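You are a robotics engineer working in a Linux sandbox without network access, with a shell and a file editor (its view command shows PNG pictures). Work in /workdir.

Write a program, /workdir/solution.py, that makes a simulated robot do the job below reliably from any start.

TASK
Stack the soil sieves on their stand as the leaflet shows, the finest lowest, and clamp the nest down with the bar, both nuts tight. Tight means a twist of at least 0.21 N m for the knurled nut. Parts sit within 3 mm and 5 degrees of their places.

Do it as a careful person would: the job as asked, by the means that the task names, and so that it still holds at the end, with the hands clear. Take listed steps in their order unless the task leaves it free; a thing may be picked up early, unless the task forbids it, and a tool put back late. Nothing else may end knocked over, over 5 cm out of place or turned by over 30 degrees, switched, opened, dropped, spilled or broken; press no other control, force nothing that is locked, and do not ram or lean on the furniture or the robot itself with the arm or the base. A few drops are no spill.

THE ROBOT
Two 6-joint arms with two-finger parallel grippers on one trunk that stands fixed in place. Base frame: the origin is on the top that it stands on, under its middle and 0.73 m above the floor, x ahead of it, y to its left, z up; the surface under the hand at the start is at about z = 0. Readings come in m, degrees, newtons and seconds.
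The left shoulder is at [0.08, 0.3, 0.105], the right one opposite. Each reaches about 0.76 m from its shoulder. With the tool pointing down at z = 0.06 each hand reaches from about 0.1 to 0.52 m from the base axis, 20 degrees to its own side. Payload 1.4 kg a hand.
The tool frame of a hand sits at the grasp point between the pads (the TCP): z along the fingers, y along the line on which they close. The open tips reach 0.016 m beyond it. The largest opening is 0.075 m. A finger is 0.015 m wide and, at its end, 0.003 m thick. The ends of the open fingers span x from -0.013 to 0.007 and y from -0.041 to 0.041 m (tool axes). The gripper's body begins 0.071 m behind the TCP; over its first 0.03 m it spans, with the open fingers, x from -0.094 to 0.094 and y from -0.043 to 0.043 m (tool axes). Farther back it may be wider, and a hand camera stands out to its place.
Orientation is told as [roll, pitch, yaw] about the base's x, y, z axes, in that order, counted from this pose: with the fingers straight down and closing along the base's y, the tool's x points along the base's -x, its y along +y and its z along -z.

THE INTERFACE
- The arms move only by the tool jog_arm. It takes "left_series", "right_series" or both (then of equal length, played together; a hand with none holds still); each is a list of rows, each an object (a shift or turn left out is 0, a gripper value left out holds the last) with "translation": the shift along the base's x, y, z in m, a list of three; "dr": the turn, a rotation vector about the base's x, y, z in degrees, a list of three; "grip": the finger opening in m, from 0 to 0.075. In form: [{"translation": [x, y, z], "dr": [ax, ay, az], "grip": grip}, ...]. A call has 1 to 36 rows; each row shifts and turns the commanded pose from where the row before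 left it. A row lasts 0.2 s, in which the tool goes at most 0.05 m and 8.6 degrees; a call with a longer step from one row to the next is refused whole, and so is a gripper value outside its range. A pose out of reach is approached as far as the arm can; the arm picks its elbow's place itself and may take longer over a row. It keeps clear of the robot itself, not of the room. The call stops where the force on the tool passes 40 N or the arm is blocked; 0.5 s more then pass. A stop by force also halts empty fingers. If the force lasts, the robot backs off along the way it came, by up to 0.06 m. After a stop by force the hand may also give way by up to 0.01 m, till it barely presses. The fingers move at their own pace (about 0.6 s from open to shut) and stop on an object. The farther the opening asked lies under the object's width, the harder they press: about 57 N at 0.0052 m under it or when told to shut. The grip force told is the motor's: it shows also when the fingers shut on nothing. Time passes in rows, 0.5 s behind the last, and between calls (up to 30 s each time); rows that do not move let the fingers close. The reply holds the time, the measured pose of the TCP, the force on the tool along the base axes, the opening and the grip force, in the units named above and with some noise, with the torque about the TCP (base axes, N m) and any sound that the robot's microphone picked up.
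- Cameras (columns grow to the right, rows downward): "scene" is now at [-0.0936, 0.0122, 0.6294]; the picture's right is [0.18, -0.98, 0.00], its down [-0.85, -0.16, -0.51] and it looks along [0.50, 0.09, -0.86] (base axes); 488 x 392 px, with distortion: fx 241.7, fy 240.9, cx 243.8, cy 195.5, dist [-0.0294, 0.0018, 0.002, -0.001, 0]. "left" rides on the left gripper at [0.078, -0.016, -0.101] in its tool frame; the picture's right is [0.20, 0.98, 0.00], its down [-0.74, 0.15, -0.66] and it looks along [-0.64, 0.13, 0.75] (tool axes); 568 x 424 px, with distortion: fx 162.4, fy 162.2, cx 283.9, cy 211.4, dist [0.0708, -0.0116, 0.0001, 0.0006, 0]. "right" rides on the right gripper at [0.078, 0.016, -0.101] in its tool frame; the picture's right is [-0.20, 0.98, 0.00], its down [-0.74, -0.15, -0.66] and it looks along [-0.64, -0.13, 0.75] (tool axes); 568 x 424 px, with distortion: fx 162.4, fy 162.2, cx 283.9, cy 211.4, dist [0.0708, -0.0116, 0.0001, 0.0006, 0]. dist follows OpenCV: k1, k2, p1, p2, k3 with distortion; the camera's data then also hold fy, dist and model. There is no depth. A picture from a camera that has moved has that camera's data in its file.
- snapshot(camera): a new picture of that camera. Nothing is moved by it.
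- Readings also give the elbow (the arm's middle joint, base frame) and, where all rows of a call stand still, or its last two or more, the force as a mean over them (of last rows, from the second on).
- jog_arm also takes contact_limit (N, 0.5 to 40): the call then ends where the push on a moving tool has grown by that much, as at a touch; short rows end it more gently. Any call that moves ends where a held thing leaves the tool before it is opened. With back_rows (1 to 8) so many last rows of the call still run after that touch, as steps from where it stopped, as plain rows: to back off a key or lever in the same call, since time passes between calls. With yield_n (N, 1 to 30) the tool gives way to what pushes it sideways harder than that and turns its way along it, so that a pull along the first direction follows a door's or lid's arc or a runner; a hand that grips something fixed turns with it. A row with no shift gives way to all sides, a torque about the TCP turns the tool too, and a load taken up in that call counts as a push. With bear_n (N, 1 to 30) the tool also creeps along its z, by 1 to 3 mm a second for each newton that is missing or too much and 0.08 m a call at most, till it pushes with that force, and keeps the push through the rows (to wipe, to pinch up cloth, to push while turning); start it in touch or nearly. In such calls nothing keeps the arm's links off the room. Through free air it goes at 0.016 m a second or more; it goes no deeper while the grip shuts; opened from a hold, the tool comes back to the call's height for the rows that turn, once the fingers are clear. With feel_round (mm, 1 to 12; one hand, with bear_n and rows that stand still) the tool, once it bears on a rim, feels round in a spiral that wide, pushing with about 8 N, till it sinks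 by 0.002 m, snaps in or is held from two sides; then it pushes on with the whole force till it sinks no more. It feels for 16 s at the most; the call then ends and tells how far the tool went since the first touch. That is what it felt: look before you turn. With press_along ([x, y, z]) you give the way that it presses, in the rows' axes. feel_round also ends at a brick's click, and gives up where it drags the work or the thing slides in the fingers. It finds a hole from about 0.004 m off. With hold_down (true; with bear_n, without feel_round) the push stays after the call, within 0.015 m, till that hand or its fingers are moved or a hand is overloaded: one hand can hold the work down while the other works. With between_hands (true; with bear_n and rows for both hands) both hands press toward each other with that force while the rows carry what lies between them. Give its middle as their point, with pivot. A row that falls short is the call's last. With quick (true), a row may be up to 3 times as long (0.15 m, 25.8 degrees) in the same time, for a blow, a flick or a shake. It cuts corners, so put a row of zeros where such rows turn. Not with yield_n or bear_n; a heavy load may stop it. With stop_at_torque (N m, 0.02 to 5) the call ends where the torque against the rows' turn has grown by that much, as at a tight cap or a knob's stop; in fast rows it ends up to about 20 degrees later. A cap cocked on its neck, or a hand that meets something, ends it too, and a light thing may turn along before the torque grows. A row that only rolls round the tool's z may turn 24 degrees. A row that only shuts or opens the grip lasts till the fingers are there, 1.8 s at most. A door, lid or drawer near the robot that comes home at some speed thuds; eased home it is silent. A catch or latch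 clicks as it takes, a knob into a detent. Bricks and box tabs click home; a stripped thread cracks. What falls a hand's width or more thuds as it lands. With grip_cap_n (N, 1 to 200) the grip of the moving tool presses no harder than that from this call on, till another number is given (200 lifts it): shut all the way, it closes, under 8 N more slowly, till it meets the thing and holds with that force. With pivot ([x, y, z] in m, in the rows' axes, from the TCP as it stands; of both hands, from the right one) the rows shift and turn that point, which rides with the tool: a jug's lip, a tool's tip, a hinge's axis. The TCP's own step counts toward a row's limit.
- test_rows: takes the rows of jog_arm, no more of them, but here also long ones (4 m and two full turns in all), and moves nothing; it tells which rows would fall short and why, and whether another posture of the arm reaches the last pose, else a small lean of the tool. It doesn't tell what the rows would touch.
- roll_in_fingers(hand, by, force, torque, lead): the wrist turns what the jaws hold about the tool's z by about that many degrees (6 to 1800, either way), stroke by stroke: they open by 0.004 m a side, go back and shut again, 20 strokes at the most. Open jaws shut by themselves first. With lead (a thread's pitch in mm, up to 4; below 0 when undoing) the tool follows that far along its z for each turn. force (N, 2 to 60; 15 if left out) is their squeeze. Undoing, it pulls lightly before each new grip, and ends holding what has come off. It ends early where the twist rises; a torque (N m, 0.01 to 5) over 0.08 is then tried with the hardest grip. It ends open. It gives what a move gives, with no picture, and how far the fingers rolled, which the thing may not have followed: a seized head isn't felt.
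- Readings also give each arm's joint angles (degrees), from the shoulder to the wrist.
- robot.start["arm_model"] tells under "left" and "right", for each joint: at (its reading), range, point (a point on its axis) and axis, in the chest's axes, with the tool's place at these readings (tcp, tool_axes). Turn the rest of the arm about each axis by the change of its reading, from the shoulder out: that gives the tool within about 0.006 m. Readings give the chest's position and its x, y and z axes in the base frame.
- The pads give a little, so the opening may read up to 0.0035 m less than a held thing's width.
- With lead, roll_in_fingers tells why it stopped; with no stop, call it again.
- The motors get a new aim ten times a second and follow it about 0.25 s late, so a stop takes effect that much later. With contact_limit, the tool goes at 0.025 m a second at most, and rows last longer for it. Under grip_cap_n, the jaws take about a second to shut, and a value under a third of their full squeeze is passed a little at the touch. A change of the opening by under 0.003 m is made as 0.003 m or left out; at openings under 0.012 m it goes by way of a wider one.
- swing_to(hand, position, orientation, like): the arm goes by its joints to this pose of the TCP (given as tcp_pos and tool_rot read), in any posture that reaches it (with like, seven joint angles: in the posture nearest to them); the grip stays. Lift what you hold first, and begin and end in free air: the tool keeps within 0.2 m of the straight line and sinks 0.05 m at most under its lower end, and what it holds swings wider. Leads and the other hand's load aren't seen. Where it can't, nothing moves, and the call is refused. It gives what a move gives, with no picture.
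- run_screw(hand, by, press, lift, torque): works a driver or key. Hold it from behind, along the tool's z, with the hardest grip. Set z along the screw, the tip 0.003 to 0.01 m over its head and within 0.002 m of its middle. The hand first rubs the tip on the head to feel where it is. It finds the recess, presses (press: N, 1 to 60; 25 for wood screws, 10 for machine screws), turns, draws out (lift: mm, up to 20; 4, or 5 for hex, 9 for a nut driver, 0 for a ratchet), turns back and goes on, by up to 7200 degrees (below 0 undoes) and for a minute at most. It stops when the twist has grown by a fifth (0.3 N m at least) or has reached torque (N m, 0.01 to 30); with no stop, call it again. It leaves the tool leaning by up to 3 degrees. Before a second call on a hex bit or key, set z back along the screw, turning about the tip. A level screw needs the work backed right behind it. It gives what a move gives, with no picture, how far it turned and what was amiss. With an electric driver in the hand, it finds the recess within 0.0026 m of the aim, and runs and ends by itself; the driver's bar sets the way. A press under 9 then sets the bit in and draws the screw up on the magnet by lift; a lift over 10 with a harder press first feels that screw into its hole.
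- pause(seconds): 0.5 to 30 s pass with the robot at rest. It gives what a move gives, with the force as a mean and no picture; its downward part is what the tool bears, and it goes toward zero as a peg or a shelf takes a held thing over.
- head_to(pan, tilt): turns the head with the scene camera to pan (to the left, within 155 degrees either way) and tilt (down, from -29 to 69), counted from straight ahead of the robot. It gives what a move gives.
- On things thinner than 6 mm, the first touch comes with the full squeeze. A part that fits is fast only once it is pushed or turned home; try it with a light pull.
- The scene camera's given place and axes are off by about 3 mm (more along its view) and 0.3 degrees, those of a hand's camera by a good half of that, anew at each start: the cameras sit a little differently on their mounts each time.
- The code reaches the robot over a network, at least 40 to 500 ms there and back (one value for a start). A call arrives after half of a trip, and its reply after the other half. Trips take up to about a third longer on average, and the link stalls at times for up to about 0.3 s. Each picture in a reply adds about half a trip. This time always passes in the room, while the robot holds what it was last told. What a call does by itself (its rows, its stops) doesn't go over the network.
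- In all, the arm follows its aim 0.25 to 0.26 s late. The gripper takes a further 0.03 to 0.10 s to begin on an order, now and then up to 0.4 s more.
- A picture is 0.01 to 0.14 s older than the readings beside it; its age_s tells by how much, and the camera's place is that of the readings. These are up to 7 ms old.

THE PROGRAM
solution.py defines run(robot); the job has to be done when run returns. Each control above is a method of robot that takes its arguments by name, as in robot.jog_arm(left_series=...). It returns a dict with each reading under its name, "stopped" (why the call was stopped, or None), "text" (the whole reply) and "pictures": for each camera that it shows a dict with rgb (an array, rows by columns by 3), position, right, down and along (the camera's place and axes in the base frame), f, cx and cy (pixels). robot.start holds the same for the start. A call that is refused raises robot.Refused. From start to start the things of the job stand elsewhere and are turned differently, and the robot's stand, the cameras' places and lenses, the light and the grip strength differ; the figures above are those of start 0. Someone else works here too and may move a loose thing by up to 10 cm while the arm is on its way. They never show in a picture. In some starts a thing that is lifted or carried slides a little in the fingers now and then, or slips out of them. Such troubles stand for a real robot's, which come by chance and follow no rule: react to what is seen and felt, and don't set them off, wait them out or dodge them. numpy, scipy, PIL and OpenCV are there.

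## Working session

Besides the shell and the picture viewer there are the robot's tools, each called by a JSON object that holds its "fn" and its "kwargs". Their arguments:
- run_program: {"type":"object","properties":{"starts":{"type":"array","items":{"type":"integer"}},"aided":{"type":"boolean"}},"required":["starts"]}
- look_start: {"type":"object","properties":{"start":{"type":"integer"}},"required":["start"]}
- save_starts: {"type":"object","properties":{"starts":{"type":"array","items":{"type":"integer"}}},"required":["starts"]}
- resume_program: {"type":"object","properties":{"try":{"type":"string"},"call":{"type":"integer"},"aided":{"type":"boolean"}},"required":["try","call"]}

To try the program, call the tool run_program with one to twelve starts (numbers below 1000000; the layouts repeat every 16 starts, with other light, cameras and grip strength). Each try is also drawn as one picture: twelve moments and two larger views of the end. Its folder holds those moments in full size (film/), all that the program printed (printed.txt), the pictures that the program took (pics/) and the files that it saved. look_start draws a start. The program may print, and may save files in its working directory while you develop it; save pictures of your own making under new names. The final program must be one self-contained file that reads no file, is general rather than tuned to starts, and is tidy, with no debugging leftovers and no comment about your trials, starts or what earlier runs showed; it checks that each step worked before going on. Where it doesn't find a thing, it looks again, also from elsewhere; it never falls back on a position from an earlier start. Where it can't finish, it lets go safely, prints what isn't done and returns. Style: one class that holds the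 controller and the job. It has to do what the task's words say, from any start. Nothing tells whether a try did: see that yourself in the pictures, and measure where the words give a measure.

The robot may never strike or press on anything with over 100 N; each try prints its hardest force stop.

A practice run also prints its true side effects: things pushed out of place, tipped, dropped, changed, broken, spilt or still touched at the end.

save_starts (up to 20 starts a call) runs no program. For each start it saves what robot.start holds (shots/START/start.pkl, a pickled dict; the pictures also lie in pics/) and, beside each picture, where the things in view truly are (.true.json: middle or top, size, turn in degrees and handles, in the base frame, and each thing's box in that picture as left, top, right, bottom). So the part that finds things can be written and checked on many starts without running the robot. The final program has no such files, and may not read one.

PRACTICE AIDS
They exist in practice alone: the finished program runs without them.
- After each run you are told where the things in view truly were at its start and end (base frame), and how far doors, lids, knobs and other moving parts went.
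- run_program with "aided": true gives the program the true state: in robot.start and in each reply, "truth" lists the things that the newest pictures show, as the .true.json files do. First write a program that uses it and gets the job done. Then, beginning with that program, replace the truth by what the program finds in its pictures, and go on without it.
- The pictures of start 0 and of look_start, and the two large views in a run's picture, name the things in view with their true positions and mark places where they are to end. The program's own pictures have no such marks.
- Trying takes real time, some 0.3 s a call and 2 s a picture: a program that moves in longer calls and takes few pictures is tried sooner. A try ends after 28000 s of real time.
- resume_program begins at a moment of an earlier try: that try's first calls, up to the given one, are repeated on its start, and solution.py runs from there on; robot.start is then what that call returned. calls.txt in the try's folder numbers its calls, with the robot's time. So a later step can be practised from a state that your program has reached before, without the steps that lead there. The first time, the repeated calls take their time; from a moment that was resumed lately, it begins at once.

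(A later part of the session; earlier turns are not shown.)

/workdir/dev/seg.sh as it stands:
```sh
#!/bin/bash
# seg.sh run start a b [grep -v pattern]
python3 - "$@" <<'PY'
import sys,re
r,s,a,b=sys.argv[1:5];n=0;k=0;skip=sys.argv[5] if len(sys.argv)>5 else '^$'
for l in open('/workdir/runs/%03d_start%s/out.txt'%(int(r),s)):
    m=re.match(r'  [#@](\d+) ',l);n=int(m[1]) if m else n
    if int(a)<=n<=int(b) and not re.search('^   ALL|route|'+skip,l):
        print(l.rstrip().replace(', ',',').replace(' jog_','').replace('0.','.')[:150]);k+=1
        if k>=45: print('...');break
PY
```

{"fn": "run_program", "kwargs": {"starts": [76,77,78,79,80,81,82,83,84,85,86,87]}}

```text
start 76: the program ran to its end; ended at 1120 s after 589 calls; force stops 0; side effects: none; picture: runs/033_start76/film.png
truly, at the start (base frame, m): sieve stand middle [0.342, 0.072, 0.096], turned -167.0 degrees; sieve pan middle [0.523, -0.243, 0.015], turned 81.0 degrees; blue sieve middle [0.304, 0.46, 0.018], turned 5.0 degrees; green sieve middle [0.304, -0.364, 0.018], turned -96.0 degrees; yellow sieve middle [0.415, 0.285, 0.018], turned -87.0 degrees; red sieve middle [0.182, -0.113, 0.018], turned -135.0 degrees; sieve lid middle [0.266, 0.27, 0.017], turned -176.0 degrees; clamp bar middle [0.558, 0.502, 0.008], turned 50.0 degrees; knurled nut middle [0.384, -0.095, 0.01], turned 6.0 degrees; knurled nut middle [0.505, -0.373, 0.01], turned 10.0 degrees; soil bag packet middle [0.64, -0.4, 0.025], turned -86.0 degrees; sieve leaflet middle [0.609, 0.08, 0.133], turned -90.0 degrees
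truly, at the end (base frame, m): sieve stand middle [0.342, 0.072, 0.096], turned -167.0 degrees; sieve pan middle [0.342, 0.072, 0.032], turned 112.0 degrees; blue sieve middle [0.343, 0.072, 0.058], turned -42.0 degrees; green sieve middle [0.342, 0.072, 0.086], turned -34.0 degrees; yellow sieve middle [0.343, 0.072, 0.114], turned -117.0 degrees; red sieve middle [0.342, 0.072, 0.142], turned -105.0 degrees; sieve lid middle [0.342, 0.071, 0.169], turned 142.0 degrees; clamp bar middle [0.342, 0.072, 0.171], turned 13.0 degrees; knurled nut middle [0.418, 0.09, 0.19], turned 88.0 degrees; knurled nut middle [0.266, 0.055, 0.189], turned -85.0 degrees
real 2233 s, 589 calls

start 77: the program ran to its end; ended at 1094 s after 596 calls; force stops 0; side effects: none; picture: runs/033_start77/film.png
truly, at the start (base frame, m): sieve stand middle [0.315, 0.048, 0.096], turned 87.0 degrees; sieve pan middle [0.426, -0.147, 0.015], turned 90.0 degrees; blue sieve middle [0.341, 0.431, 0.018], turned 95.0 degrees; green sieve middle [0.273, -0.333, 0.018], turned 13.0 degrees; yellow sieve middle [0.422, 0.228, 0.018], turned -87.0 degrees; red sieve middle [0.272, -0.161, 0.018], turned 112.0 degrees; sieve lid middle [0.249, 0.258, 0.017], turned -125.0 degrees; clamp bar middle [0.533, 0.461, 0.008], turned -176.0 degrees; knurled nut middle [0.386, -0.274, 0.01], turned -84.0 degrees; knurled nut middle [0.405, -0.396, 0.01], turned -21.0 degrees; soil bag packet middle [0.64, -0.4, 0.025], turned -86.0 degrees; sieve leaflet middle [0.621, 0.076, 0.133], turned -91.0 degrees
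truly, at the end (base frame, m): sieve stand middle [0.315, 0.048, 0.096], turned 87.0 degrees; sieve pan middle [0.314, 0.047, 0.032], turned 144.0 degrees; blue sieve middle [0.314, 0.048, 0.058], turned 2.0 degrees; green sieve middle [0.314, 0.048, 0.086], turned 99.0 degrees; yellow sieve middle [0.315, 0.048, 0.114], turned -138.0 degrees; red sieve middle [0.314, 0.048, 0.142], turned 133.0 degrees; sieve lid middle [0.314, 0.049, 0.169], turned -176.0 degrees; clamp bar middle [0.315, 0.049, 0.171], turned 87.0 degrees; knurled nut middle [0.311, -0.03, 0.19], turned 13.0 degrees; knurled nut middle [0.319, 0.126, 0.189], turned -119.0 degrees
real 2305 s, 596 calls

start 78: the program ran to its end; ended at 1133 s after 573 calls; force stops 0; side effects: none; picture: runs/033_start78/film.png
truly, at the start (base frame, m): sieve stand middle [0.331, -0.12, 0.096], turned -7.0 degrees; sieve pan middle [0.422, -0.344, 0.015], turned -147.0 degrees; blue sieve middle [0.186, 0.256, 0.018], turned -66.0 degrees; green sieve middle [0.358, -0.55, 0.018], turned 132.0 degrees; yellow sieve middle [0.292, 0.054, 0.018], turned 84.0 degrees; red sieve middle [0.201, -0.282, 0.018], turned -30.0 degrees; sieve lid middle [0.146, -0.016, 0.017], turned -173.0 degrees; clamp bar middle [0.534, 0.271, 0.008], turned 164.0 degrees; knurled nut middle [0.61, -0.356, 0.01], turned 174.0 degrees; knurled nut middle [0.161, -0.402, 0.01], turned -146.0 degrees; sieve leaflet middle [0.614, -0.049, 0.133], turned -89.0 degrees; soil bag packet middle [0.64, -0.6, 0.025], turned -86.0 degrees
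truly, at the end (base frame, m): sieve stand middle [0.331, -0.12, 0.096], turned -7.0 degrees; sieve pan middle [0.333, -0.121, 0.032], turned -118.0 degrees; blue sieve middle [0.332, -0.121, 0.058], turned -109.0 degrees; green sieve middle [0.331, -0.121, 0.086], turned -163.0 degrees; yellow sieve middle [0.331, -0.121, 0.114], turned 68.0 degrees; red sieve middle [0.331, -0.12, 0.142], turned 10.0 degrees; sieve lid middle [0.332, -0.12, 0.169], turned 138.0 degrees; clamp bar middle [0.332, -0.121, 0.171], turned 173.0 degrees; knurled nut middle [0.254, -0.111, 0.189], turned 79.0 degrees; knurled nut middle [0.409, -0.129, 0.19], turned 22.0 degrees
real 2234 s, 573 calls

start 79: the program ran to its end; ended at 1307 s after 600 calls; force stops 0; side effects: none; picture: runs/033_start79/film.png
truly, at the start (base frame, m): sieve stand middle [0.388, -0.111, 0.096], turned -106.0 degrees; sieve pan middle [0.474, -0.397, 0.015], turned -163.0 degrees; blue sieve middle [0.128, 0.152, 0.018], turned -71.0 degrees; green sieve middle [0.289, -0.585, 0.018], turned -177.0 degrees; yellow sieve middle [0.345, 0.088, 0.018], turned -60.0 degrees; red sieve middle [0.218, -0.274, 0.018], turned -83.0 degrees; sieve lid middle [0.134, -0.052, 0.017], turned -152.0 degrees; clamp bar middle [0.367, 0.282, 0.008], turned 76.0 degrees; knurled nut middle [0.356, -0.307, 0.01], turned 66.0 degrees; sieve leaflet middle [0.615, -0.097, 0.133], turned -89.0 degrees; soil bag packet middle [0.64, -0.6, 0.025], turned -86.0 degrees
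truly, at the end (base frame, m): sieve stand middle [0.388, -0.111, 0.096], turned -106.0 degrees; sieve pan middle [0.387, -0.111, 0.032], turned -102.0 degrees; blue sieve middle [0.387, -0.112, 0.058], turned -131.0 degrees; green sieve middle [0.388, -0.111, 0.086], turned -86.0 degrees; yellow sieve middle [0.388, -0.111, 0.114], turned -84.0 degrees; red sieve middle [0.388, -0.111, 0.142], turned -45.0 degrees; sieve lid middle [0.388, -0.111, 0.169], turned 161.0 degrees; clamp bar middle [0.388, -0.111, 0.171], turned 74.0 degrees; knurled nut middle [0.366, -0.186, 0.19], turned 148.0 degrees; knurled nut middle [0.41, -0.036, 0.189], turned 35.0 degrees
real 2416 s, 600 calls

start 80: the program ran to its end; ended at 1121 s after 537 calls; force stops 0; side effects: none; picture: runs/033_start80/film.png
truly, at the start (base frame, m): sieve stand middle [0.378, 0.066, 0.096], turned 110.0 degrees; sieve pan middle [0.417, -0.164, 0.015], turned -86.0 degrees; blue sieve middle [0.183, 0.515, 0.018], turned -82.0 degrees; green sieve middle [0.264, -0.362, 0.018], turned 160.0 degrees; yellow sieve middle [0.407, 0.345, 0.018], turned -102.0 degrees; red sieve middle [0.18, -0.127, 0.018], turned -139.0 degrees; sieve lid middle [0.156, 0.194, 0.017], turned 94.0 degrees; clamp bar middle [0.501, 0.517, 0.008], turned -153.0 degrees; knurled nut middle [0.623, -0.271, 0.01], turned -139.0 degrees; knurled nut middle [0.386, -0.397, 0.01], turned -16.0 degrees; soil bag packet middle [0.64, -0.4, 0.025], turned -86.0 degrees; sieve leaflet middle [0.624, 0.101, 0.133], turned -90.0 degrees
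truly, at the end (base frame, m): sieve stand middle [0.378, 0.066, 0.096], turned 110.0 degrees; sieve pan middle [0.377, 0.065, 0.032], turned -65.0 degrees; blue sieve middle [0.378, 0.065, 0.058], turned 171.0 degrees; green sieve middle [0.379, 0.065, 0.086], turned -84.0 degrees; yellow sieve middle [0.378, 0.065, 0.114], turned -138.0 degrees; red sieve middle [0.379, 0.065, 0.142], turned -94.0 degrees; sieve lid middle [0.378, 0.066, 0.169], turned 66.0 degrees; clamp bar middle [0.378, 0.066, 0.171], turned 110.0 degrees; knurled nut middle [0.405, -0.007, 0.189], turned 148.0 degrees; knurled nut middle [0.351, 0.139, 0.19], turned 97.0 degrees
real 2123 s, 537 calls

start 81: the program ran to its end; ended at 1186 s after 594 calls; force stops 0; side effects: none; picture: runs/033_start81/film.png
truly, at the start (base frame, m): sieve stand middle [0.384, -0.078, 0.096], turned 99.0 degrees; sieve pan middle [0.43, -0.332, 0.015], turned -105.0 degrees; blue sieve middle [0.465, 0.389, 0.018], turned 46.0 degrees; green sieve middle [0.245, -0.514, 0.018], turned 92.0 degrees; yellow sieve middle [0.473, 0.174, 0.018], turned -111.0 degrees; red sieve middle [0.246, -0.3, 0.018], turned 92.0 degrees; sieve lid middle [0.124, -0.074, 0.017], turned -95.0 degrees; clamp bar middle [0.21, 0.127, 0.008], turned -177.0 degrees; knurled nut middle [0.414, -0.539, 0.01], turned 101.0 degrees; knurled nut middle [0.45, -0.453, 0.01], turned 92.0 degrees; sieve leaflet middle [0.619, -0.144, 0.133], turned -91.0 degrees; soil bag packet middle [0.64, -0.6, 0.025], turned -86.0 degrees
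truly, at the end (base frame, m): sieve stand middle [0.384, -0.078, 0.096], turned 99.0 degrees; sieve pan middle [0.384, -0.077, 0.032], turned -7.0 degrees; blue sieve middle [0.383, -0.078, 0.058], turned -23.0 degrees; green sieve middle [0.383, -0.078, 0.086], turned -140.0 degrees; yellow sieve middle [0.383, -0.077, 0.114], turned -145.0 degrees; red sieve middle [0.383, -0.076, 0.142], turned 141.0 degrees; sieve lid middle [0.383, -0.077, 0.169], turned -134.0 degrees; clamp bar middle [0.384, -0.078, 0.171], turned 99.0 degrees; knurled nut middle [0.396, -0.155, 0.19], turned -151.0 degrees; knurled nut middle [0.372, -0.001, 0.189], turned 8.0 degrees
real 2324 s, 594 calls

start 82: the program ran to its end; ended at 1061 s after 569 calls; force stops 0; side effects: none; picture: runs/033_start82/film.png
truly, at the start (base frame, m): sieve stand middle [0.28, -0.013, 0.096], turned -176.0 degrees; sieve pan middle [0.416, -0.244, 0.015], turned -87.0 degrees; blue sieve middle [0.287, 0.361, 0.018], turned -77.0 degrees; green sieve middle [0.403, -0.509, 0.018], turned -119.0 degrees; yellow sieve middle [0.396, 0.222, 0.018], turned -90.0 degrees; red sieve middle [0.19, -0.219, 0.018], turned -102.0 degrees; sieve lid middle [0.225, 0.152, 0.017], turned -81.0 degrees; clamp bar middle [0.525, 0.39, 0.008], turned -161.0 degrees; knurled nut middle [0.328, -0.373, 0.01], turned 149.0 degrees; knurled nut middle [0.532, -0.209, 0.01], turned 11.0 degrees; sieve leaflet middle [0.611, 0.068, 0.133], turned -90.0 degrees; soil bag packet middle [0.64, -0.5, 0.025], turned -86.0 degrees
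truly, at the end (base frame, m): sieve stand middle [0.28, -0.013, 0.096], turned -176.0 degrees; sieve pan middle [0.28, -0.013, 0.032], turned -65.0 degrees; blue sieve middle [0.28, -0.013, 0.058], turned -110.0 degrees; green sieve middle [0.28, -0.013, 0.086], turned -60.0 degrees; yellow sieve middle [0.281, -0.013, 0.114], turned -119.0 degrees; red sieve middle [0.28, -0.012, 0.142], turned -80.0 degrees; sieve lid middle [0.28, -0.011, 0.169], turned -101.0 degrees; clamp bar middle [0.281, -0.013, 0.171], turned -176.0 degrees; knurled nut middle [0.358, -0.008, 0.189], turned 59.0 degrees; knurled nut middle [0.203, -0.019, 0.19], turned 144.0 degrees
real 2092 s, 569 calls

start 83: the program ran to its end; ended at 1145 s after 599 calls; force stops 0; side effects: none; picture: runs/033_start83/film.png
truly, at the start (base frame, m): sieve stand middle [0.248, -0.031, 0.096], turned 9.0 degrees; sieve pan middle [0.407, -0.205, 0.015], turned -7.0 degrees; blue sieve middle [0.252, 0.295, 0.018], turned -147.0 degrees; green sieve middle [0.24, -0.359, 0.018], turned -7.0 degrees; yellow sieve middle [0.42, 0.145, 0.018], turned 67.0 degrees; red sieve middle [0.156, -0.201, 0.018], turned 7.0 degrees; sieve lid middle [0.18, 0.133, 0.017], turned 23.0 degrees; clamp bar middle [0.579, 0.342, 0.008], turned -148.0 degrees; knurled nut middle [0.301, -0.487, 0.01], turned 52.0 degrees; knurled nut middle [0.392, -0.301, 0.01], turned -9.0 degrees; soil bag packet middle [0.64, -0.5, 0.025], turned -86.0 degrees; sieve leaflet middle [0.613, -0.03, 0.133], turned -89.0 degrees
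truly, at the end (base frame, m): sieve stand middle [0.248, -0.031, 0.096], turned 9.0 degrees; sieve pan middle [0.249, -0.032, 0.032], turned 1.0 degrees; blue sieve middle [0.249, -0.031, 0.058], turned -127.0 degrees; green sieve middle [0.249, -0.031, 0.086], turned 8.0 degrees; yellow sieve middle [0.249, -0.031, 0.114], turned 57.0 degrees; red sieve middle [0.249, -0.03, 0.142], turned 28.0 degrees; sieve lid middle [0.249, -0.029, 0.169], turned 2.0 degrees; clamp bar middle [0.248, -0.031, 0.171], turned 9.0 degrees; knurled nut middle [0.325, -0.019, 0.189], turned -15.0 degrees; knurled nut middle [0.171, -0.043, 0.19], turned 114.0 degrees
real 2273 s, 599 calls

start 84: the program ran to its end; ended at 1116 s after 625 calls; force stops 0; side effects: none; picture: runs/033_start84/film.png
truly, at the start (base frame, m): sieve stand middle [0.357, -0.117, 0.096], turned 11.0 degrees; sieve pan middle [0.614, -0.427, 0.015], turned 154.0 degrees; blue sieve middle [0.215, 0.238, 0.018], turned -92.0 degrees; green sieve middle [0.16, -0.44, 0.018], turned 81.0 degrees; yellow sieve middle [0.432, 0.094, 0.018], turned 100.0 degrees; red sieve middle [0.334, -0.305, 0.018], turned -141.0 degrees; sieve lid middle [0.257, 0.084, 0.017], turned 145.0 degrees; clamp bar middle [0.531, 0.288, 0.008], turned -29.0 degrees; knurled nut middle [0.289, -0.466, 0.01], turned -65.0 degrees; knurled nut middle [0.354, -0.527, 0.01], turned 152.0 degrees; sieve leaflet middle [0.611, -0.03, 0.133], turned -90.0 degrees; soil bag packet middle [0.64, -0.6, 0.025], turned -86.0 degrees
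truly, at the end (base frame, m): sieve stand middle [0.357, -0.117, 0.096], turned 11.0 degrees; sieve pan middle [0.357, -0.117, 0.033], turned -162.0 degrees; blue sieve middle [0.356, -0.116, 0.058], turned -132.0 degrees; green sieve middle [0.356, -0.117, 0.086], turned 163.0 degrees; yellow sieve middle [0.357, -0.116, 0.114], turned 82.0 degrees; red sieve middle [0.357, -0.116, 0.142], turned -105.0 degrees; sieve lid middle [0.356, -0.116, 0.169], turned 115.0 degrees; clamp bar middle [0.357, -0.116, 0.171], turned -169.0 degrees; knurled nut middle [0.433, -0.102, 0.189], turned -115.0 degrees; knurled nut middle [0.28, -0.133, 0.19], turned -95.0 degrees
real 2252 s, 625 calls

start 85: the program ran to its end; ended at 1005 s after 550 calls; force stops 0; side effects: none; picture: runs/033_start85/film.png
truly, at the start (base frame, m): sieve stand middle [0.296, 0.039, 0.096], turned -17.0 degrees; sieve pan middle [0.423, -0.318, 0.015], turned -96.0 degrees; blue sieve middle [0.255, 0.407, 0.018], turned -90.0 degrees; green sieve middle [0.254, -0.317, 0.018], turned -178.0 degrees; yellow sieve middle [0.419, 0.225, 0.018], turned -81.0 degrees; red sieve middle [0.183, -0.133, 0.018], turned 18.0 degrees; sieve lid middle [0.249, 0.219, 0.017], turned -90.0 degrees; clamp bar middle [0.406, 0.534, 0.008], turned 9.0 degrees; knurled nut middle [0.534, -0.45, 0.01], turned -95.0 degrees; soil bag packet middle [0.64, -0.45, 0.025], turned -86.0 degrees; sieve leaflet middle [0.611, -0.029, 0.133], turned -91.0 degrees
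truly, at the end (base frame, m): sieve stand middle [0.296, 0.039, 0.096], turned -17.0 degrees; sieve pan middle [0.296, 0.038, 0.032], turned -108.0 degrees; blue sieve middle [0.296, 0.038, 0.058], turned -138.0 degrees; green sieve middle [0.297, 0.038, 0.086], turned 154.0 degrees; yellow sieve middle [0.297, 0.038, 0.114], turned -118.0 degrees; red sieve middle [0.296, 0.038, 0.142], turned 43.0 degrees; sieve lid middle [0.296, 0.038, 0.169], turned -132.0 degrees; clamp bar middle [0.296, 0.038, 0.171], turned -17.0 degrees; knurled nut middle [0.371, 0.016, 0.19], turned 18.0 degrees; knurled nut middle [0.222, 0.062, 0.189], turned -153.0 degrees
real 2033 s, 550 calls

start 86: the program ran to its end; ended at 1084 s after 546 calls; force stops 0; side effects: none; picture: runs/033_start86/film.png
truly, at the start (base frame, m): sieve stand middle [0.39, -0.018, 0.096], turned 90.0 degrees; sieve pan middle [0.437, -0.53, 0.015], turned -44.0 degrees; blue sieve middle [0.219, 0.348, 0.018], turned -92.0 degrees; green sieve middle [0.228, -0.372, 0.018], turned 120.0 degrees; yellow sieve middle [0.391, 0.159, 0.018], turned -87.0 degrees; red sieve middle [0.273, -0.199, 0.018], turned -73.0 degrees; sieve lid middle [0.251, 0.214, 0.017], turned -168.0 degrees; clamp bar middle [0.47, 0.364, 0.008], turned 87.0 degrees; knurled nut middle [0.499, -0.35, 0.01], turned -76.0 degrees; knurled nut middle [0.434, -0.36, 0.01], turned 94.0 degrees; sieve leaflet middle [0.624, -0.056, 0.133], turned -90.0 degrees; soil bag packet middle [0.64, -0.5, 0.025], turned -86.0 degrees
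truly, at the end (base frame, m): sieve stand middle [0.39, -0.018, 0.096], turned 90.0 degrees; sieve pan middle [0.39, -0.017, 0.032], turned 48.0 degrees; blue sieve middle [0.389, -0.018, 0.058], turned 149.0 degrees; green sieve middle [0.389, -0.018, 0.086], turned -121.0 degrees; yellow sieve middle [0.389, -0.017, 0.114], turned -86.0 degrees; red sieve middle [0.39, -0.017, 0.142], turned -81.0 degrees; sieve lid middle [0.39, -0.018, 0.169], turned 163.0 degrees; clamp bar middle [0.39, -0.018, 0.171], turned -90.0 degrees; knurled nut middle [0.39, 0.06, 0.189], turned -160.0 degrees; knurled nut middle [0.39, -0.096, 0.19], turned -172.0 degrees
real 2051 s, 546 calls

start 87: the program ran to its end; ended at 1106 s after 596 calls; force stops 0; side effects: none; picture: runs/033_start87/film.png
truly, at the start (base frame, m): sieve stand middle [0.247, 0.179, 0.096], turned 17.0 degrees; sieve pan middle [0.406, -0.02, 0.015], turned -12.0 degrees; blue sieve middle [0.381, 0.58, 0.018], turned -28.0 degrees; green sieve middle [0.171, -0.161, 0.018], turned -98.0 degrees; yellow sieve middle [0.422, 0.411, 0.018], turned -82.0 degrees; red sieve middle [0.157, -0.01, 0.018], turned 40.0 degrees; sieve lid middle [0.281, 0.38, 0.017], turned -108.0 degrees; clamp bar middle [0.586, 0.594, 0.008], turned 130.0 degrees; knurled nut middle [0.368, -0.137, 0.01], turned -99.0 degrees; knurled nut middle [0.607, -0.157, 0.01], turned -112.0 degrees; soil bag packet middle [0.64, -0.3, 0.025], turned -86.0 degrees; sieve leaflet middle [0.604, 0.096, 0.133], turned -93.0 degrees
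truly, at the end (base frame, m): sieve stand middle [0.247, 0.18, 0.096], turned 17.0 degrees; sieve pan middle [0.247, 0.179, 0.032], turned 39.0 degrees; blue sieve middle [0.247, 0.179, 0.058], turned -79.0 degrees; green sieve middle [0.247, 0.179, 0.086], turned -29.0 degrees; yellow sieve middle [0.247, 0.178, 0.114], turned -126.0 degrees; red sieve middle [0.247, 0.178, 0.142], turned 80.0 degrees; sieve lid middle [0.246, 0.179, 0.169], turned -157.0 degrees; clamp bar middle [0.247, 0.179, 0.171], turned -163.0 degrees; knurled nut middle [0.322, 0.202, 0.19], turned -5.0 degrees; knurled nut middle [0.172, 0.157, 0.189], turned 136.0 degrees
real 2327 s, 596 calls
```

```bash
cd /workdir; cp solution.py dev/sol_run033.py; python3 dev/brief.py 33; python3 dev/cen.py 33; grep -L "stacked and clamped" runs/033*/out.txt
```

```text
## start76 p0.5 b1.0 g1.1 y1.1 r0.7 l1.5 b0.4 n1.1 n0.9 strokes 44
   false x2: @19 r sight green sc 0.30 ev 17 su 0.6 | @235 l sight nut 1 sc 0.00 ev 54 su 0.0
   ! #235 put on nut 1 yet: the nut 1 was not where it had been.
## start77 p1.4 b0.1 g0.3 y0.4 r0.9 l1.2 b1.2 n1.1 n0.3 strokes 41
   false x2: @111 l sight yellow sc 0.06 ev 281 su 0.5 | @116 l sight yellow sc 0.13 ev 289 su 21.5
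   ! #111 fit the yellow yet: the yellow was not where it had been.
   ! #116 fit the yellow yet: the yellow was not where it had been.
   ! #484 run down nut 2 yet: the nut 2 does not run down.
   ! #504 run down nut 2 yet: the nut 2 does not run down.
   ! #524 run down nut 2 yet: the nut 2 does not run down.
## start78 p1.0 b0.7 g1.2 y1.5 r0.6 l1.0 b0.7 n0.4 n0.8 strokes 42
   false x2: @23 r sight blue sc 0.44 ev 25 su 1.7 | @112 r sight yellow sc 0.02 ev 310 su 0.1
   ! #112 fit the yellow yet: the yellow was not where it had been.
   ! #179 fit the lid yet: the right arm was stopped: stopped in row 8 (right hand): the held thing left the tool; the comman
## start79 p0.9 b0.6 g0.6 y0.6 r0.5 l0.9 b0.6 n0.4 n0.7 strokes 45
   false x1: @119 s sight yellow sc 0.37 ev 14 su 0.0
   ! #117 fit the yellow yet: the fingers did not close cleanly on the yellow.
## start80 p1.6 b1.0 g0.9 y0.5 r1.1 l0.0 b0.4 n0.4 n0.6 strokes 40
   false x1: @339 r sight packet sc 0.45 ev 237 su 2.1
## start81 p1.1 b1.4 g1.3 y1.3 r1.5 l0.8 b0.9 n0.4 n0.6 strokes 44
   false x1: @19 r sight green sc 0.38 ev 20 su 3.4
   ! #121 fit the green yet: the green does not go into its seat.
## start82 p0.8 b1.0 g0.8 y1.1 r1.5 l1.0 b1.2 n1.1 n0.7 strokes 42
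   false x1: @194 l sight bar sc 0.21 ev 127 su 0.2
   ! #194 fit the bar yet: the bar was not where it had been.
## start83 p1.7 b1.3 g1.1 y1.3 r0.1 l1.2 b1.3 n0.7 n1.5 strokes 44
## start84 p1.1 b0.7 g0.2 y0.8 r1.0 l1.3 b0.6 n0.3 n0.5 strokes 46
   false x1: @23 r sight red sc 0.00 ev 25 su 0.5
   ! slide bar @246 5mm 0deg
## start85 p0.2 b0.2 g0.4 y1.2 r0.3 l1.0 b1.0 n0.6 n0.2 strokes 42
   false x1: @12 l sight yellow sc 0.00 ev 46 su 0.6
## start86 p0.3 b0.4 g1.1 y0.8 r0.8 l0.8 b0.4 n0.6 n0.5 strokes 40
   false x1: @130 r sight red sc 0.02 ev 266 su 0.4
   ! #130 fit the red yet: the red was not where it had been.
   ! slide bar @201 9mm 1deg
## start87 p1.0 b0.5 g0.7 y1.2 r1.3 l1.4 b1.3 n1.8 n0.9 strokes 44
   false x3: @19 r sight green sc 0.45 ev 26 su 0.1 | @386 r watch nut 2 None | @388 r watch nut 2 None
   ! slide bar @228 5mm 0deg
pan     mean [0.1 0.  1.2 0.5 0.3] sd [0.4 0.4 0.6 0.7 0.5] change [0.4 0.3] [0.8 0.5]
blue    mean [ 0.1  0.2  0.8 -0.1  0.3] sd [0.4 0.5 0.3 0.6 0.5] change [-0.2  0.2] [0.6 0.4]
green   mean [ 0.  -0.1  1.2  0.2  0.1] sd [0.4 0.4 0.7 0.6 0.6] change [0.2 0.1] [0.6 0.6]
yellow  mean [0.2 0.1 1.2 0.1 0.6] sd [0.3 0.5 0.7 0.6 0.6] change [-0.   0.4] [0.7 0.4]
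red     mean [0.2 0.2 1.  0.3 0.5] sd [0.4 0.4 0.4 0.7 0.3] change [0.1 0.4] [0.7 0.5]
lid     mean [-0.1  0.2  1.2 -0.3  0.7] sd [0.5 0.3 0.4 0.7 0.4] change [-0.2  0.4] [0.7 0.5]
bar     mean [-0.1 -0.1  0.8 -0.2 -0.3] sd [0.5 0.6 0.3 0.6 0.5] change [-0.1 -0.2] [0.6 0.6]
```

View /workdir/runs/033_start87/film.png

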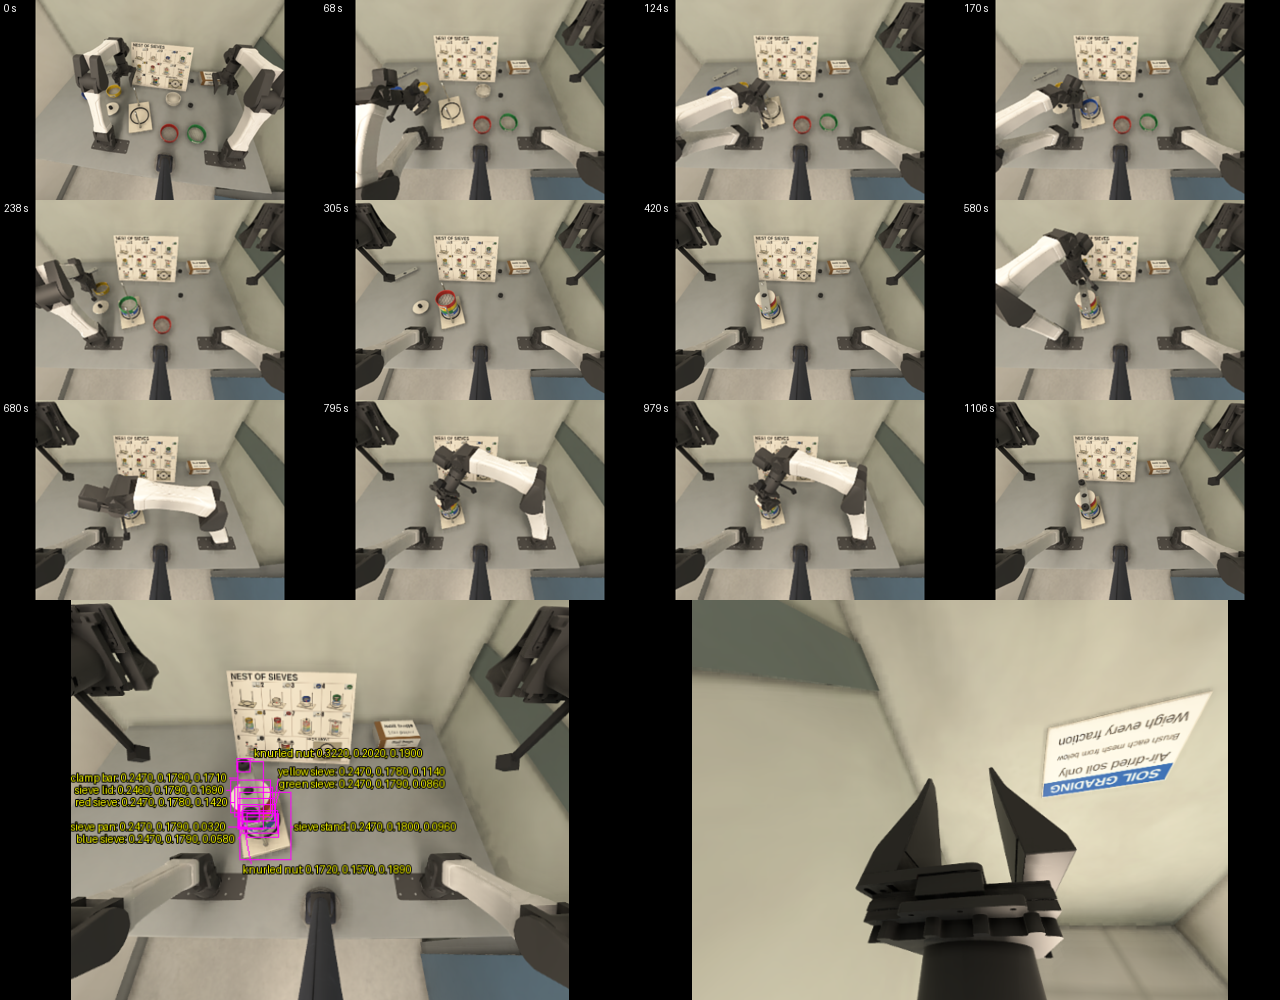

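```bash
cd /workdir && dev/seg.sh 33 77 462 506 'sight stand|STROKE|sight (lid|bar|leaf|pack)' | cut -c1-170; grep STROKE runs/033_start77/out.txt | tail -22 | sed 's/np.float64//g' | tr '\n' ' '
```

```text
  #462 l 4 t848.2 [.3167,.1293,.2026] F [-2.7,.1,-5.2] T [-.03,.03,.01] w .031 6.4   {'grip_cap_n': 4}
  #463 l 1 t849.6 [.3168,.1295,.2024] F [.0,-.5,-.1] T [-.08,.05,.01] w .0497 .1
  #464 l 16 t853.4 [.3156,.1197,.1996] F [-1.8,2.3,-3.9] T [-.07,.03,-.01] w .0497 .0
  @465 l sight nut 2 True sc .96 ev 62 su .0 d [-.   .1 -.   .   .   . ] [.0781,-.0001,.1811,.0,.1485,-.1865]
  #466 l 1 t855.1 [.3167,.1194,.1998] F [-2.2,2.7,.9] T [-.19,-.1,-.03] w .0302 54.7   {'grip_cap_n': 200}
  #467 l 17 t859.1 [.3166,.1296,.2022] F [-.1,-1.8,-3.2] T [.35,.37,.04] w .0302 54.6   {'stop_at_torque': .4}
  #468 l 4 t86.5 [.3163,.1291,.2022] F [-3.0,-.5,-4.0] T [-.06,.03,.05] w .031 5.8   {'grip_cap_n': 4}
  #469 l 1 t861.5 [.3166,.1298,.2023] F [.8,-.7,.4] T [-.04,-.02,.03] w .0497 .0
  #470 l 16 t865.3 [.3151,.1193,.1996] F [-1.5,2.7,-2.1] T [-.01,.0,.0] w .0497 .0
  @471 l sight nut 2 True sc .94 ev 62 su .0 d [-.   .  -.1  .   .   . ] [.0781,-.0001,.1807,.0,.1611,-.1889]
  #472 l 1 t867.1 [.3159,.1185,.1997] F [-.2,3.2,-.2] T [-.13,-.01,.05] w .0302 54.8   {'grip_cap_n': 200}
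  #473 l 31 t873.9 [.3168,.1297,.2017] F [-2.5,-2.3,-3.6] T [.36,.29,.0] w .0302 55.2   {'stop_at_torque': .4}
  #474 l 4 t875.3 [.3165,.1292,.2018] F [-2.9,-.4,-5.2] T [-.04,.04,.0] w .031 6.8   {'grip_cap_n': 4}
  #475 l 1 t876.3 [.3172,.13,.2018] F [-.1,-.7,-.6] T [-.03,.0,.0] w .0497 .1
  #476 l 16 t88.1 [.3146,.1191,.1992] F [-2.4,2.1,-2.4] T [-.01,.01,-.07] w .0497 .1
  @477 l sight nut 2 True sc .96 ev 62 su .2 d [ .2  .2 -.2 -.1 -.   . ] [.0781,-.0001,.1804,.0,.1427,-.2125]
  #478 l 1 t881.8 [.3156,.1182,.1998] F [-1.0,3.6,-.2] T [-.15,-.02,.03] w .0302 55.1   {'grip_cap_n': 200}
  #479 l 31 t888.5 [.316,.1296,.2018] F [-.5,-1.8,.3] T [.25,.68,.08] w .0302 55.6   {'stop_at_torque': .4}
  #480 l 4 t889.9 [.3161,.1295,.2017] F [-2.3,1.0,-2.5] T [-.07,-.01,.03] w .031 5.9   {'grip_cap_n': 4}
  #481 l 1 t89.9 [.3163,.1303,.2013] F [-3.0,.0,-2.5] T [-.03,-.01,.03] w .0497 .0
  #482 l 17 t895.1 [.2915,.1233,.1987] F [-8.4,2.2,9.8] T [-.17,-.09,-.3] w .0497 .1
  @483 l sight nut 2 True sc .95 ev 36 su .4 d [-.3 -.3  .2  .1 -.  -. ] [.0781,-.0001,.1798,.0,.1419,-.205]
  #484 l 1 t897.0 [.2926,.1095,.1987] F [-1.9,-3.2,6.5] T [.11,-.12,-.06] w .0 4.2   {'grip_cap_n': 200}
Could not run down nut 2 yet: the nut 2 does not run down.
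== MARK failed 484 real 1784 []
  #485 l 5 t899.2 [.3011,.1158,.2225] F [-.1,1.2,-1.0] T [.01,.05,-.02] w .0 39.7   {'contact_limit': 15}
  #487 l 15 t903.5 [.3208,.1282,.242] F [1.0,-.4,2.3] T [.07,.01,.02] w .0504 .1
  #488 l 2 t904.5 [.3188,.1264,.2422] F [-2.2,1.0,-2.7] T [.0,-.04,.01] w .0504 .1
  #489 l 2 t905.5 [.3165,.1251,.2417] F [-1.3,2.3,-2.6] T [-.07,-.01,-.02] w .0504 .0
  #490 l 2 t906.5 [.3155,.1252,.2417] F [.0,-.1,-.9] T [-.02,-.07,.05] w .0504 .0
  @491 l sight nut 2 True sc .91 ev 52 su .2 d [-.4  .   .   .   .   .1] [.0781,-.0001,.1798,.0,.1461,-.2193]
  #492 l 3 t908.4 [.3131,.1251,.2288] F [2.4,-1.1,2.5] T [-.01,.05,-.01] w .0504 .1
  @493 l sight nut 2 True sc .88 ev 54 su .4 d [-.5 -.  -.3 -.  -.  -. ] [.0781,-.0,.1799,.0,.1499,-.209]
  #494 l 11 t911.9 [.3125,.1241,.2022] F [2.5,-1.8,2.7] T [.0,.01,.02] w .0504 .2   {'contact_limit': 20}
  @495 l sight nut 2 True sc .92 ev 61 su .3 d [-.2  .2 -.4 -.1 -.   . ] [.078,-.0,.1799,.0,.1409,-.2059]
  #496 l 9 t915.1 [.3157,.1176,.1988] F [-2.8,3.7,-1.9] T [-.07,.01,-.07] w .0504 .0
  @497 l sight nut 2 True sc .95 ev 62 su .2 d [-.1  .4  .   .   .   . ] [.078,-.0,.18,.0,.139,-.2159]
  #498 l 1 t917.3 [.3152,.1186,.1989] F [1.3,-2.0,3.4] T [.22,.23,.02] w .031 55.0   {'grip_cap_n': 200}
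  #499 l 31 t924.1 [.3166,.1302,.201] F [-4.7,.8,-1.4] T [-.11,-.25,.11] w .031 55.2   {'stop_at_torque': .4}
  #500 l 4 t925.4 [.3161,.1294,.2012] F [1.7,.6,5.5] T [.04,-.01,.01] w .0317 7.4   {'grip_cap_n': 4}
  #501 l 1 t926.4 [.3161,.129,.2008] F [-.4,.3,.0] T [-.02,.03,.02] w .0497 .0
  #502 l 17 t93.4 [.2893,.1241,.1978] F [-1.5,1.0,11.7] T [-.21,-.08,-.22] w .0493 .0
  @503 l sight nut 2 True sc .95 ev 30 su .4 d [ .1 -.5  .1  .1 -.  -. ] [.078,-.0,.1794,.0,.1346,-.2089]
  #504 l 1 t932.3 [.2923,.1102,.1977] F [-1.3,-1.6,8.0] T [-.01,-.14,-.05] w .0 42.3   {'grip_cap_n': 200}
Could not run down nut 2 yet: the nut 2 does not run down.
...
   STROKE [(0.1806), (0.185)] []    STROKE [(0.1806), (0.1845)] []    STROKE [(0.1806), (0.1841)] []    STROKE [(0.1806), (0.1838)] []    STROKE [(0.1806), (0.1833)] []    STROKE [(0.1806), (0.183)] []    STROKE [(0.1806), (0.1825)] []    STROKE [(0.1806), (0.182)] []    STROKE [(0.1806), (0.1816)] []    STROKE [(0.1806), (0.1811)] []    STROKE [(0.1806), (0.1807)] []    STROKE [(0.1806), (0.1803)] []    STROKE [(0.1806), (0.18)] []    STROKE [(0.1806), (0.1795)] []    STROKE [(0.1806), (0.179)] []    STROKE [(0.1806), (0.1789)] []    STROKE [(0.1806), (0.179)] []    STROKE [(0.1803), (0.179)] []    STROKE [(0.1799), (0.179)] []    STROKE [(0.18), (0.179)] []    STROKE [(0.18), (0.1789)] []    STROKE [(0.18), (0.1788)] [] 
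```

```bash
cd /workdir && python3 dev/show.py 33:77 477 483 503 523 -f -r -g -s700 && dev/seg.sh 33 77 505 560 'sight|STROKE|grip_cap_n.: 4' | cut -c1-150
```

```text
  #505 l 6 t934.8 [.3034,.114,.2311] F [.2,1.7,-2.3] T [-.03,.01,-.01] w .0 42.8   {'contact_limit': 15}
  #507 l 14 t939.0 [.3202,.128,.2408] F [2.0,-2.1,2.3] T [.04,.01,.02] w .0504 .1
  #508 l 2 t939.9 [.3186,.1263,.2408] F [-1.7,.9,-2.5] T [-.02,-.01,.05] w .0504 .1
  #509 l 2 t94.9 [.3169,.1252,.2416] F [-3.4,1.3,-2.6] T [-.04,-.06,.05] w .0504 .1
  #510 l 2 t941.9 [.3153,.1249,.2405] F [2.8,-.1,1.8] T [-.02,-.01,-.01] w .0504 .0
  #512 l 3 t943.9 [.3126,.1244,.2274] F [.7,-.6,2.4] T [.04,.01,-.03] w .0504 .1
  #514 l 10 t947.2 [.3128,.1254,.2015] F [.5,-.7,3.1] T [.02,.08,-.02] w .0504 .0   {'contact_limit': 20}
  #516 l 9 t95.4 [.3131,.1174,.1984] F [-2.7,3.1,-2.3] T [-.05,.07,-.04] w .0504 .1
  #518 l 1 t952.1 [.3136,.1178,.1984] F [-2.2,1.4,.4] T [-.21,-.12,-.06] w .0306 55.0   {'grip_cap_n': 200}
  #519 l 31 t962.9 [.3165,.1326,.2003] F [-1.8,.5,2.1] T [.2,.14,.18] w .0306 55.5   {'stop_at_torque': .4}
  #521 l 1 t965.2 [.3162,.1315,.1993] F [1.0,-.2,.7] T [.04,.05,.06] w .0497 .1
  #522 l 16 t969.1 [.2889,.1246,.1972] F [-1.3,2.3,1.4] T [-.3,.02,-.26] w .0493 .1
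  #524 l 1 t971.1 [.2931,.1096,.198] F [-1.5,-5.1,13.9] T [.07,-.2,-.07] w .0 39.0   {'grip_cap_n': 200}
Could not run down nut 2 yet: the nut 2 does not run down.
== MARK failed 524 real 1996 []
  #525 l 6 t973.5 [.3052,.1132,.2318] F [1.3,-.5,.7] T [-.05,.04,-.04] w .0 38.8   {'contact_limit': 15}
  #527 l 14 t977.7 [.3201,.1291,.2392] F [-.5,.4,.0] T [.02,.01,.05] w .0497 .1
  #528 l 2 t978.6 [.3187,.1267,.2406] F [-2.0,.3,-3.2] T [.03,-.04,.01] w .0497 .0
  #529 l 2 t979.6 [.3167,.1252,.2405] F [-1.3,1.9,-1.7] T [.05,-.06,-.01] w .0497 .1
  #530 l 2 t98.6 [.3157,.1253,.2403] F [-.4,.2,-2.9] T [.02,-.04,.0] w .0497 .1
  #532 l 3 t982.5 [.3121,.1252,.2261] F [1.0,-1.2,1.7] T [.04,.0,.05] w .0497 .0
  #534 l 10 t985.9 [.312,.1246,.2012] F [1.8,-1.2,5.0] T [.06,.08,-.01] w .0497 .3   {'contact_limit': 20}
  #536 l 9 t989.1 [.3139,.1175,.198] F [-2.5,2.6,-1.3] T [-.03,.06,-.05] w .0497 .0
  #538 l 1 t99.8 [.3139,.1181,.198] F [1.9,-2.7,4.9] T [.22,.27,.07] w .031 55.4   {'grip_cap_n': 200}
  #539 l 31 t994.5 [.3131,.1204,.1995] F [-2.3,1.5,-2.8] T [-.12,-.08,-.05] w .031 54.6 stopped in row 9 (left hand): the torque grew by the amount as
  #541 l 1 t996.9 [.313,.1207,.1997] F [-1.7,2.3,-2.3] T [-.04,-.02,-.07] w .0497 .0
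  #542 l 4 t998.3 [.3128,.1184,.1979] F [-2.5,1.7,-1.2] T [-.07,.03,-.02] w .0497 .0
  #544 l 1 t100.0 [.3139,.1182,.198] F [.4,-1.1,6.7] T [.18,.22,.06] w .031 55.7   {'grip_cap_n': 200}
  #545 l 32 t1001.6 [.3153,.1198,.1986] F [-3.1,1.2,-3.0] T [-.07,-.24,-.05] w .0302 55.4 stopped in row 4 (left hand): the torque grew by the amount 
  #547 l 1 t1004.4 [.3157,.1191,.1989] F [.1,.1,-.8] T [-.01,-.04,.0] w .05 .0
  #548 l 5 t1006.0 [.3155,.1195,.2253] F [-1.5,1.1,-3.1] T [-.01,-.03,.0] w .05 .1
== MARK next tighten nut 1 548 real 2088 []
  #549 l 11 t1009.2 [.2876,.2915,.4604] F [-.9,2.6,2.8] T [-.05,.08,-.03] w .05 .0
  #550 r 12 t1012.5 [.3062,-.0356,.2419] F [.1,-.4,2.0] T [.0,.01,.01] w .0504 .1
  #552 r 3 t1014.4 [.3056,-.0337,.227] F [.5,1.1,1.7] T [-.09,.03,.02] w .0504 .1
  #554 r 10 t1017.8 [.3051,-.0322,.201] F [-1.0,-.9,.4] T [-.08,.05,-.01] w .0504 .0   {'contact_limit': 20}
  #556 r 10 t1021.1 [.3119,-.0346,.2045] F [-3.0,-1.2,-2.5] T [-.03,-.05,-.05] w .0504 .2
  #558 r 1 t1022.9 [.3106,-.034,.2048] F [-1.6,.0,.1] T [-.04,.2,.06] w .0306 55.5   {'grip_cap_n': 200}
  #559 r 33 t103.1 [.3066,-.0288,.1987] F [-1.3,-4.9,-.4] T [.18,-.19,.12] w .0302 55.5   {'stop_at_torque': .4}
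```

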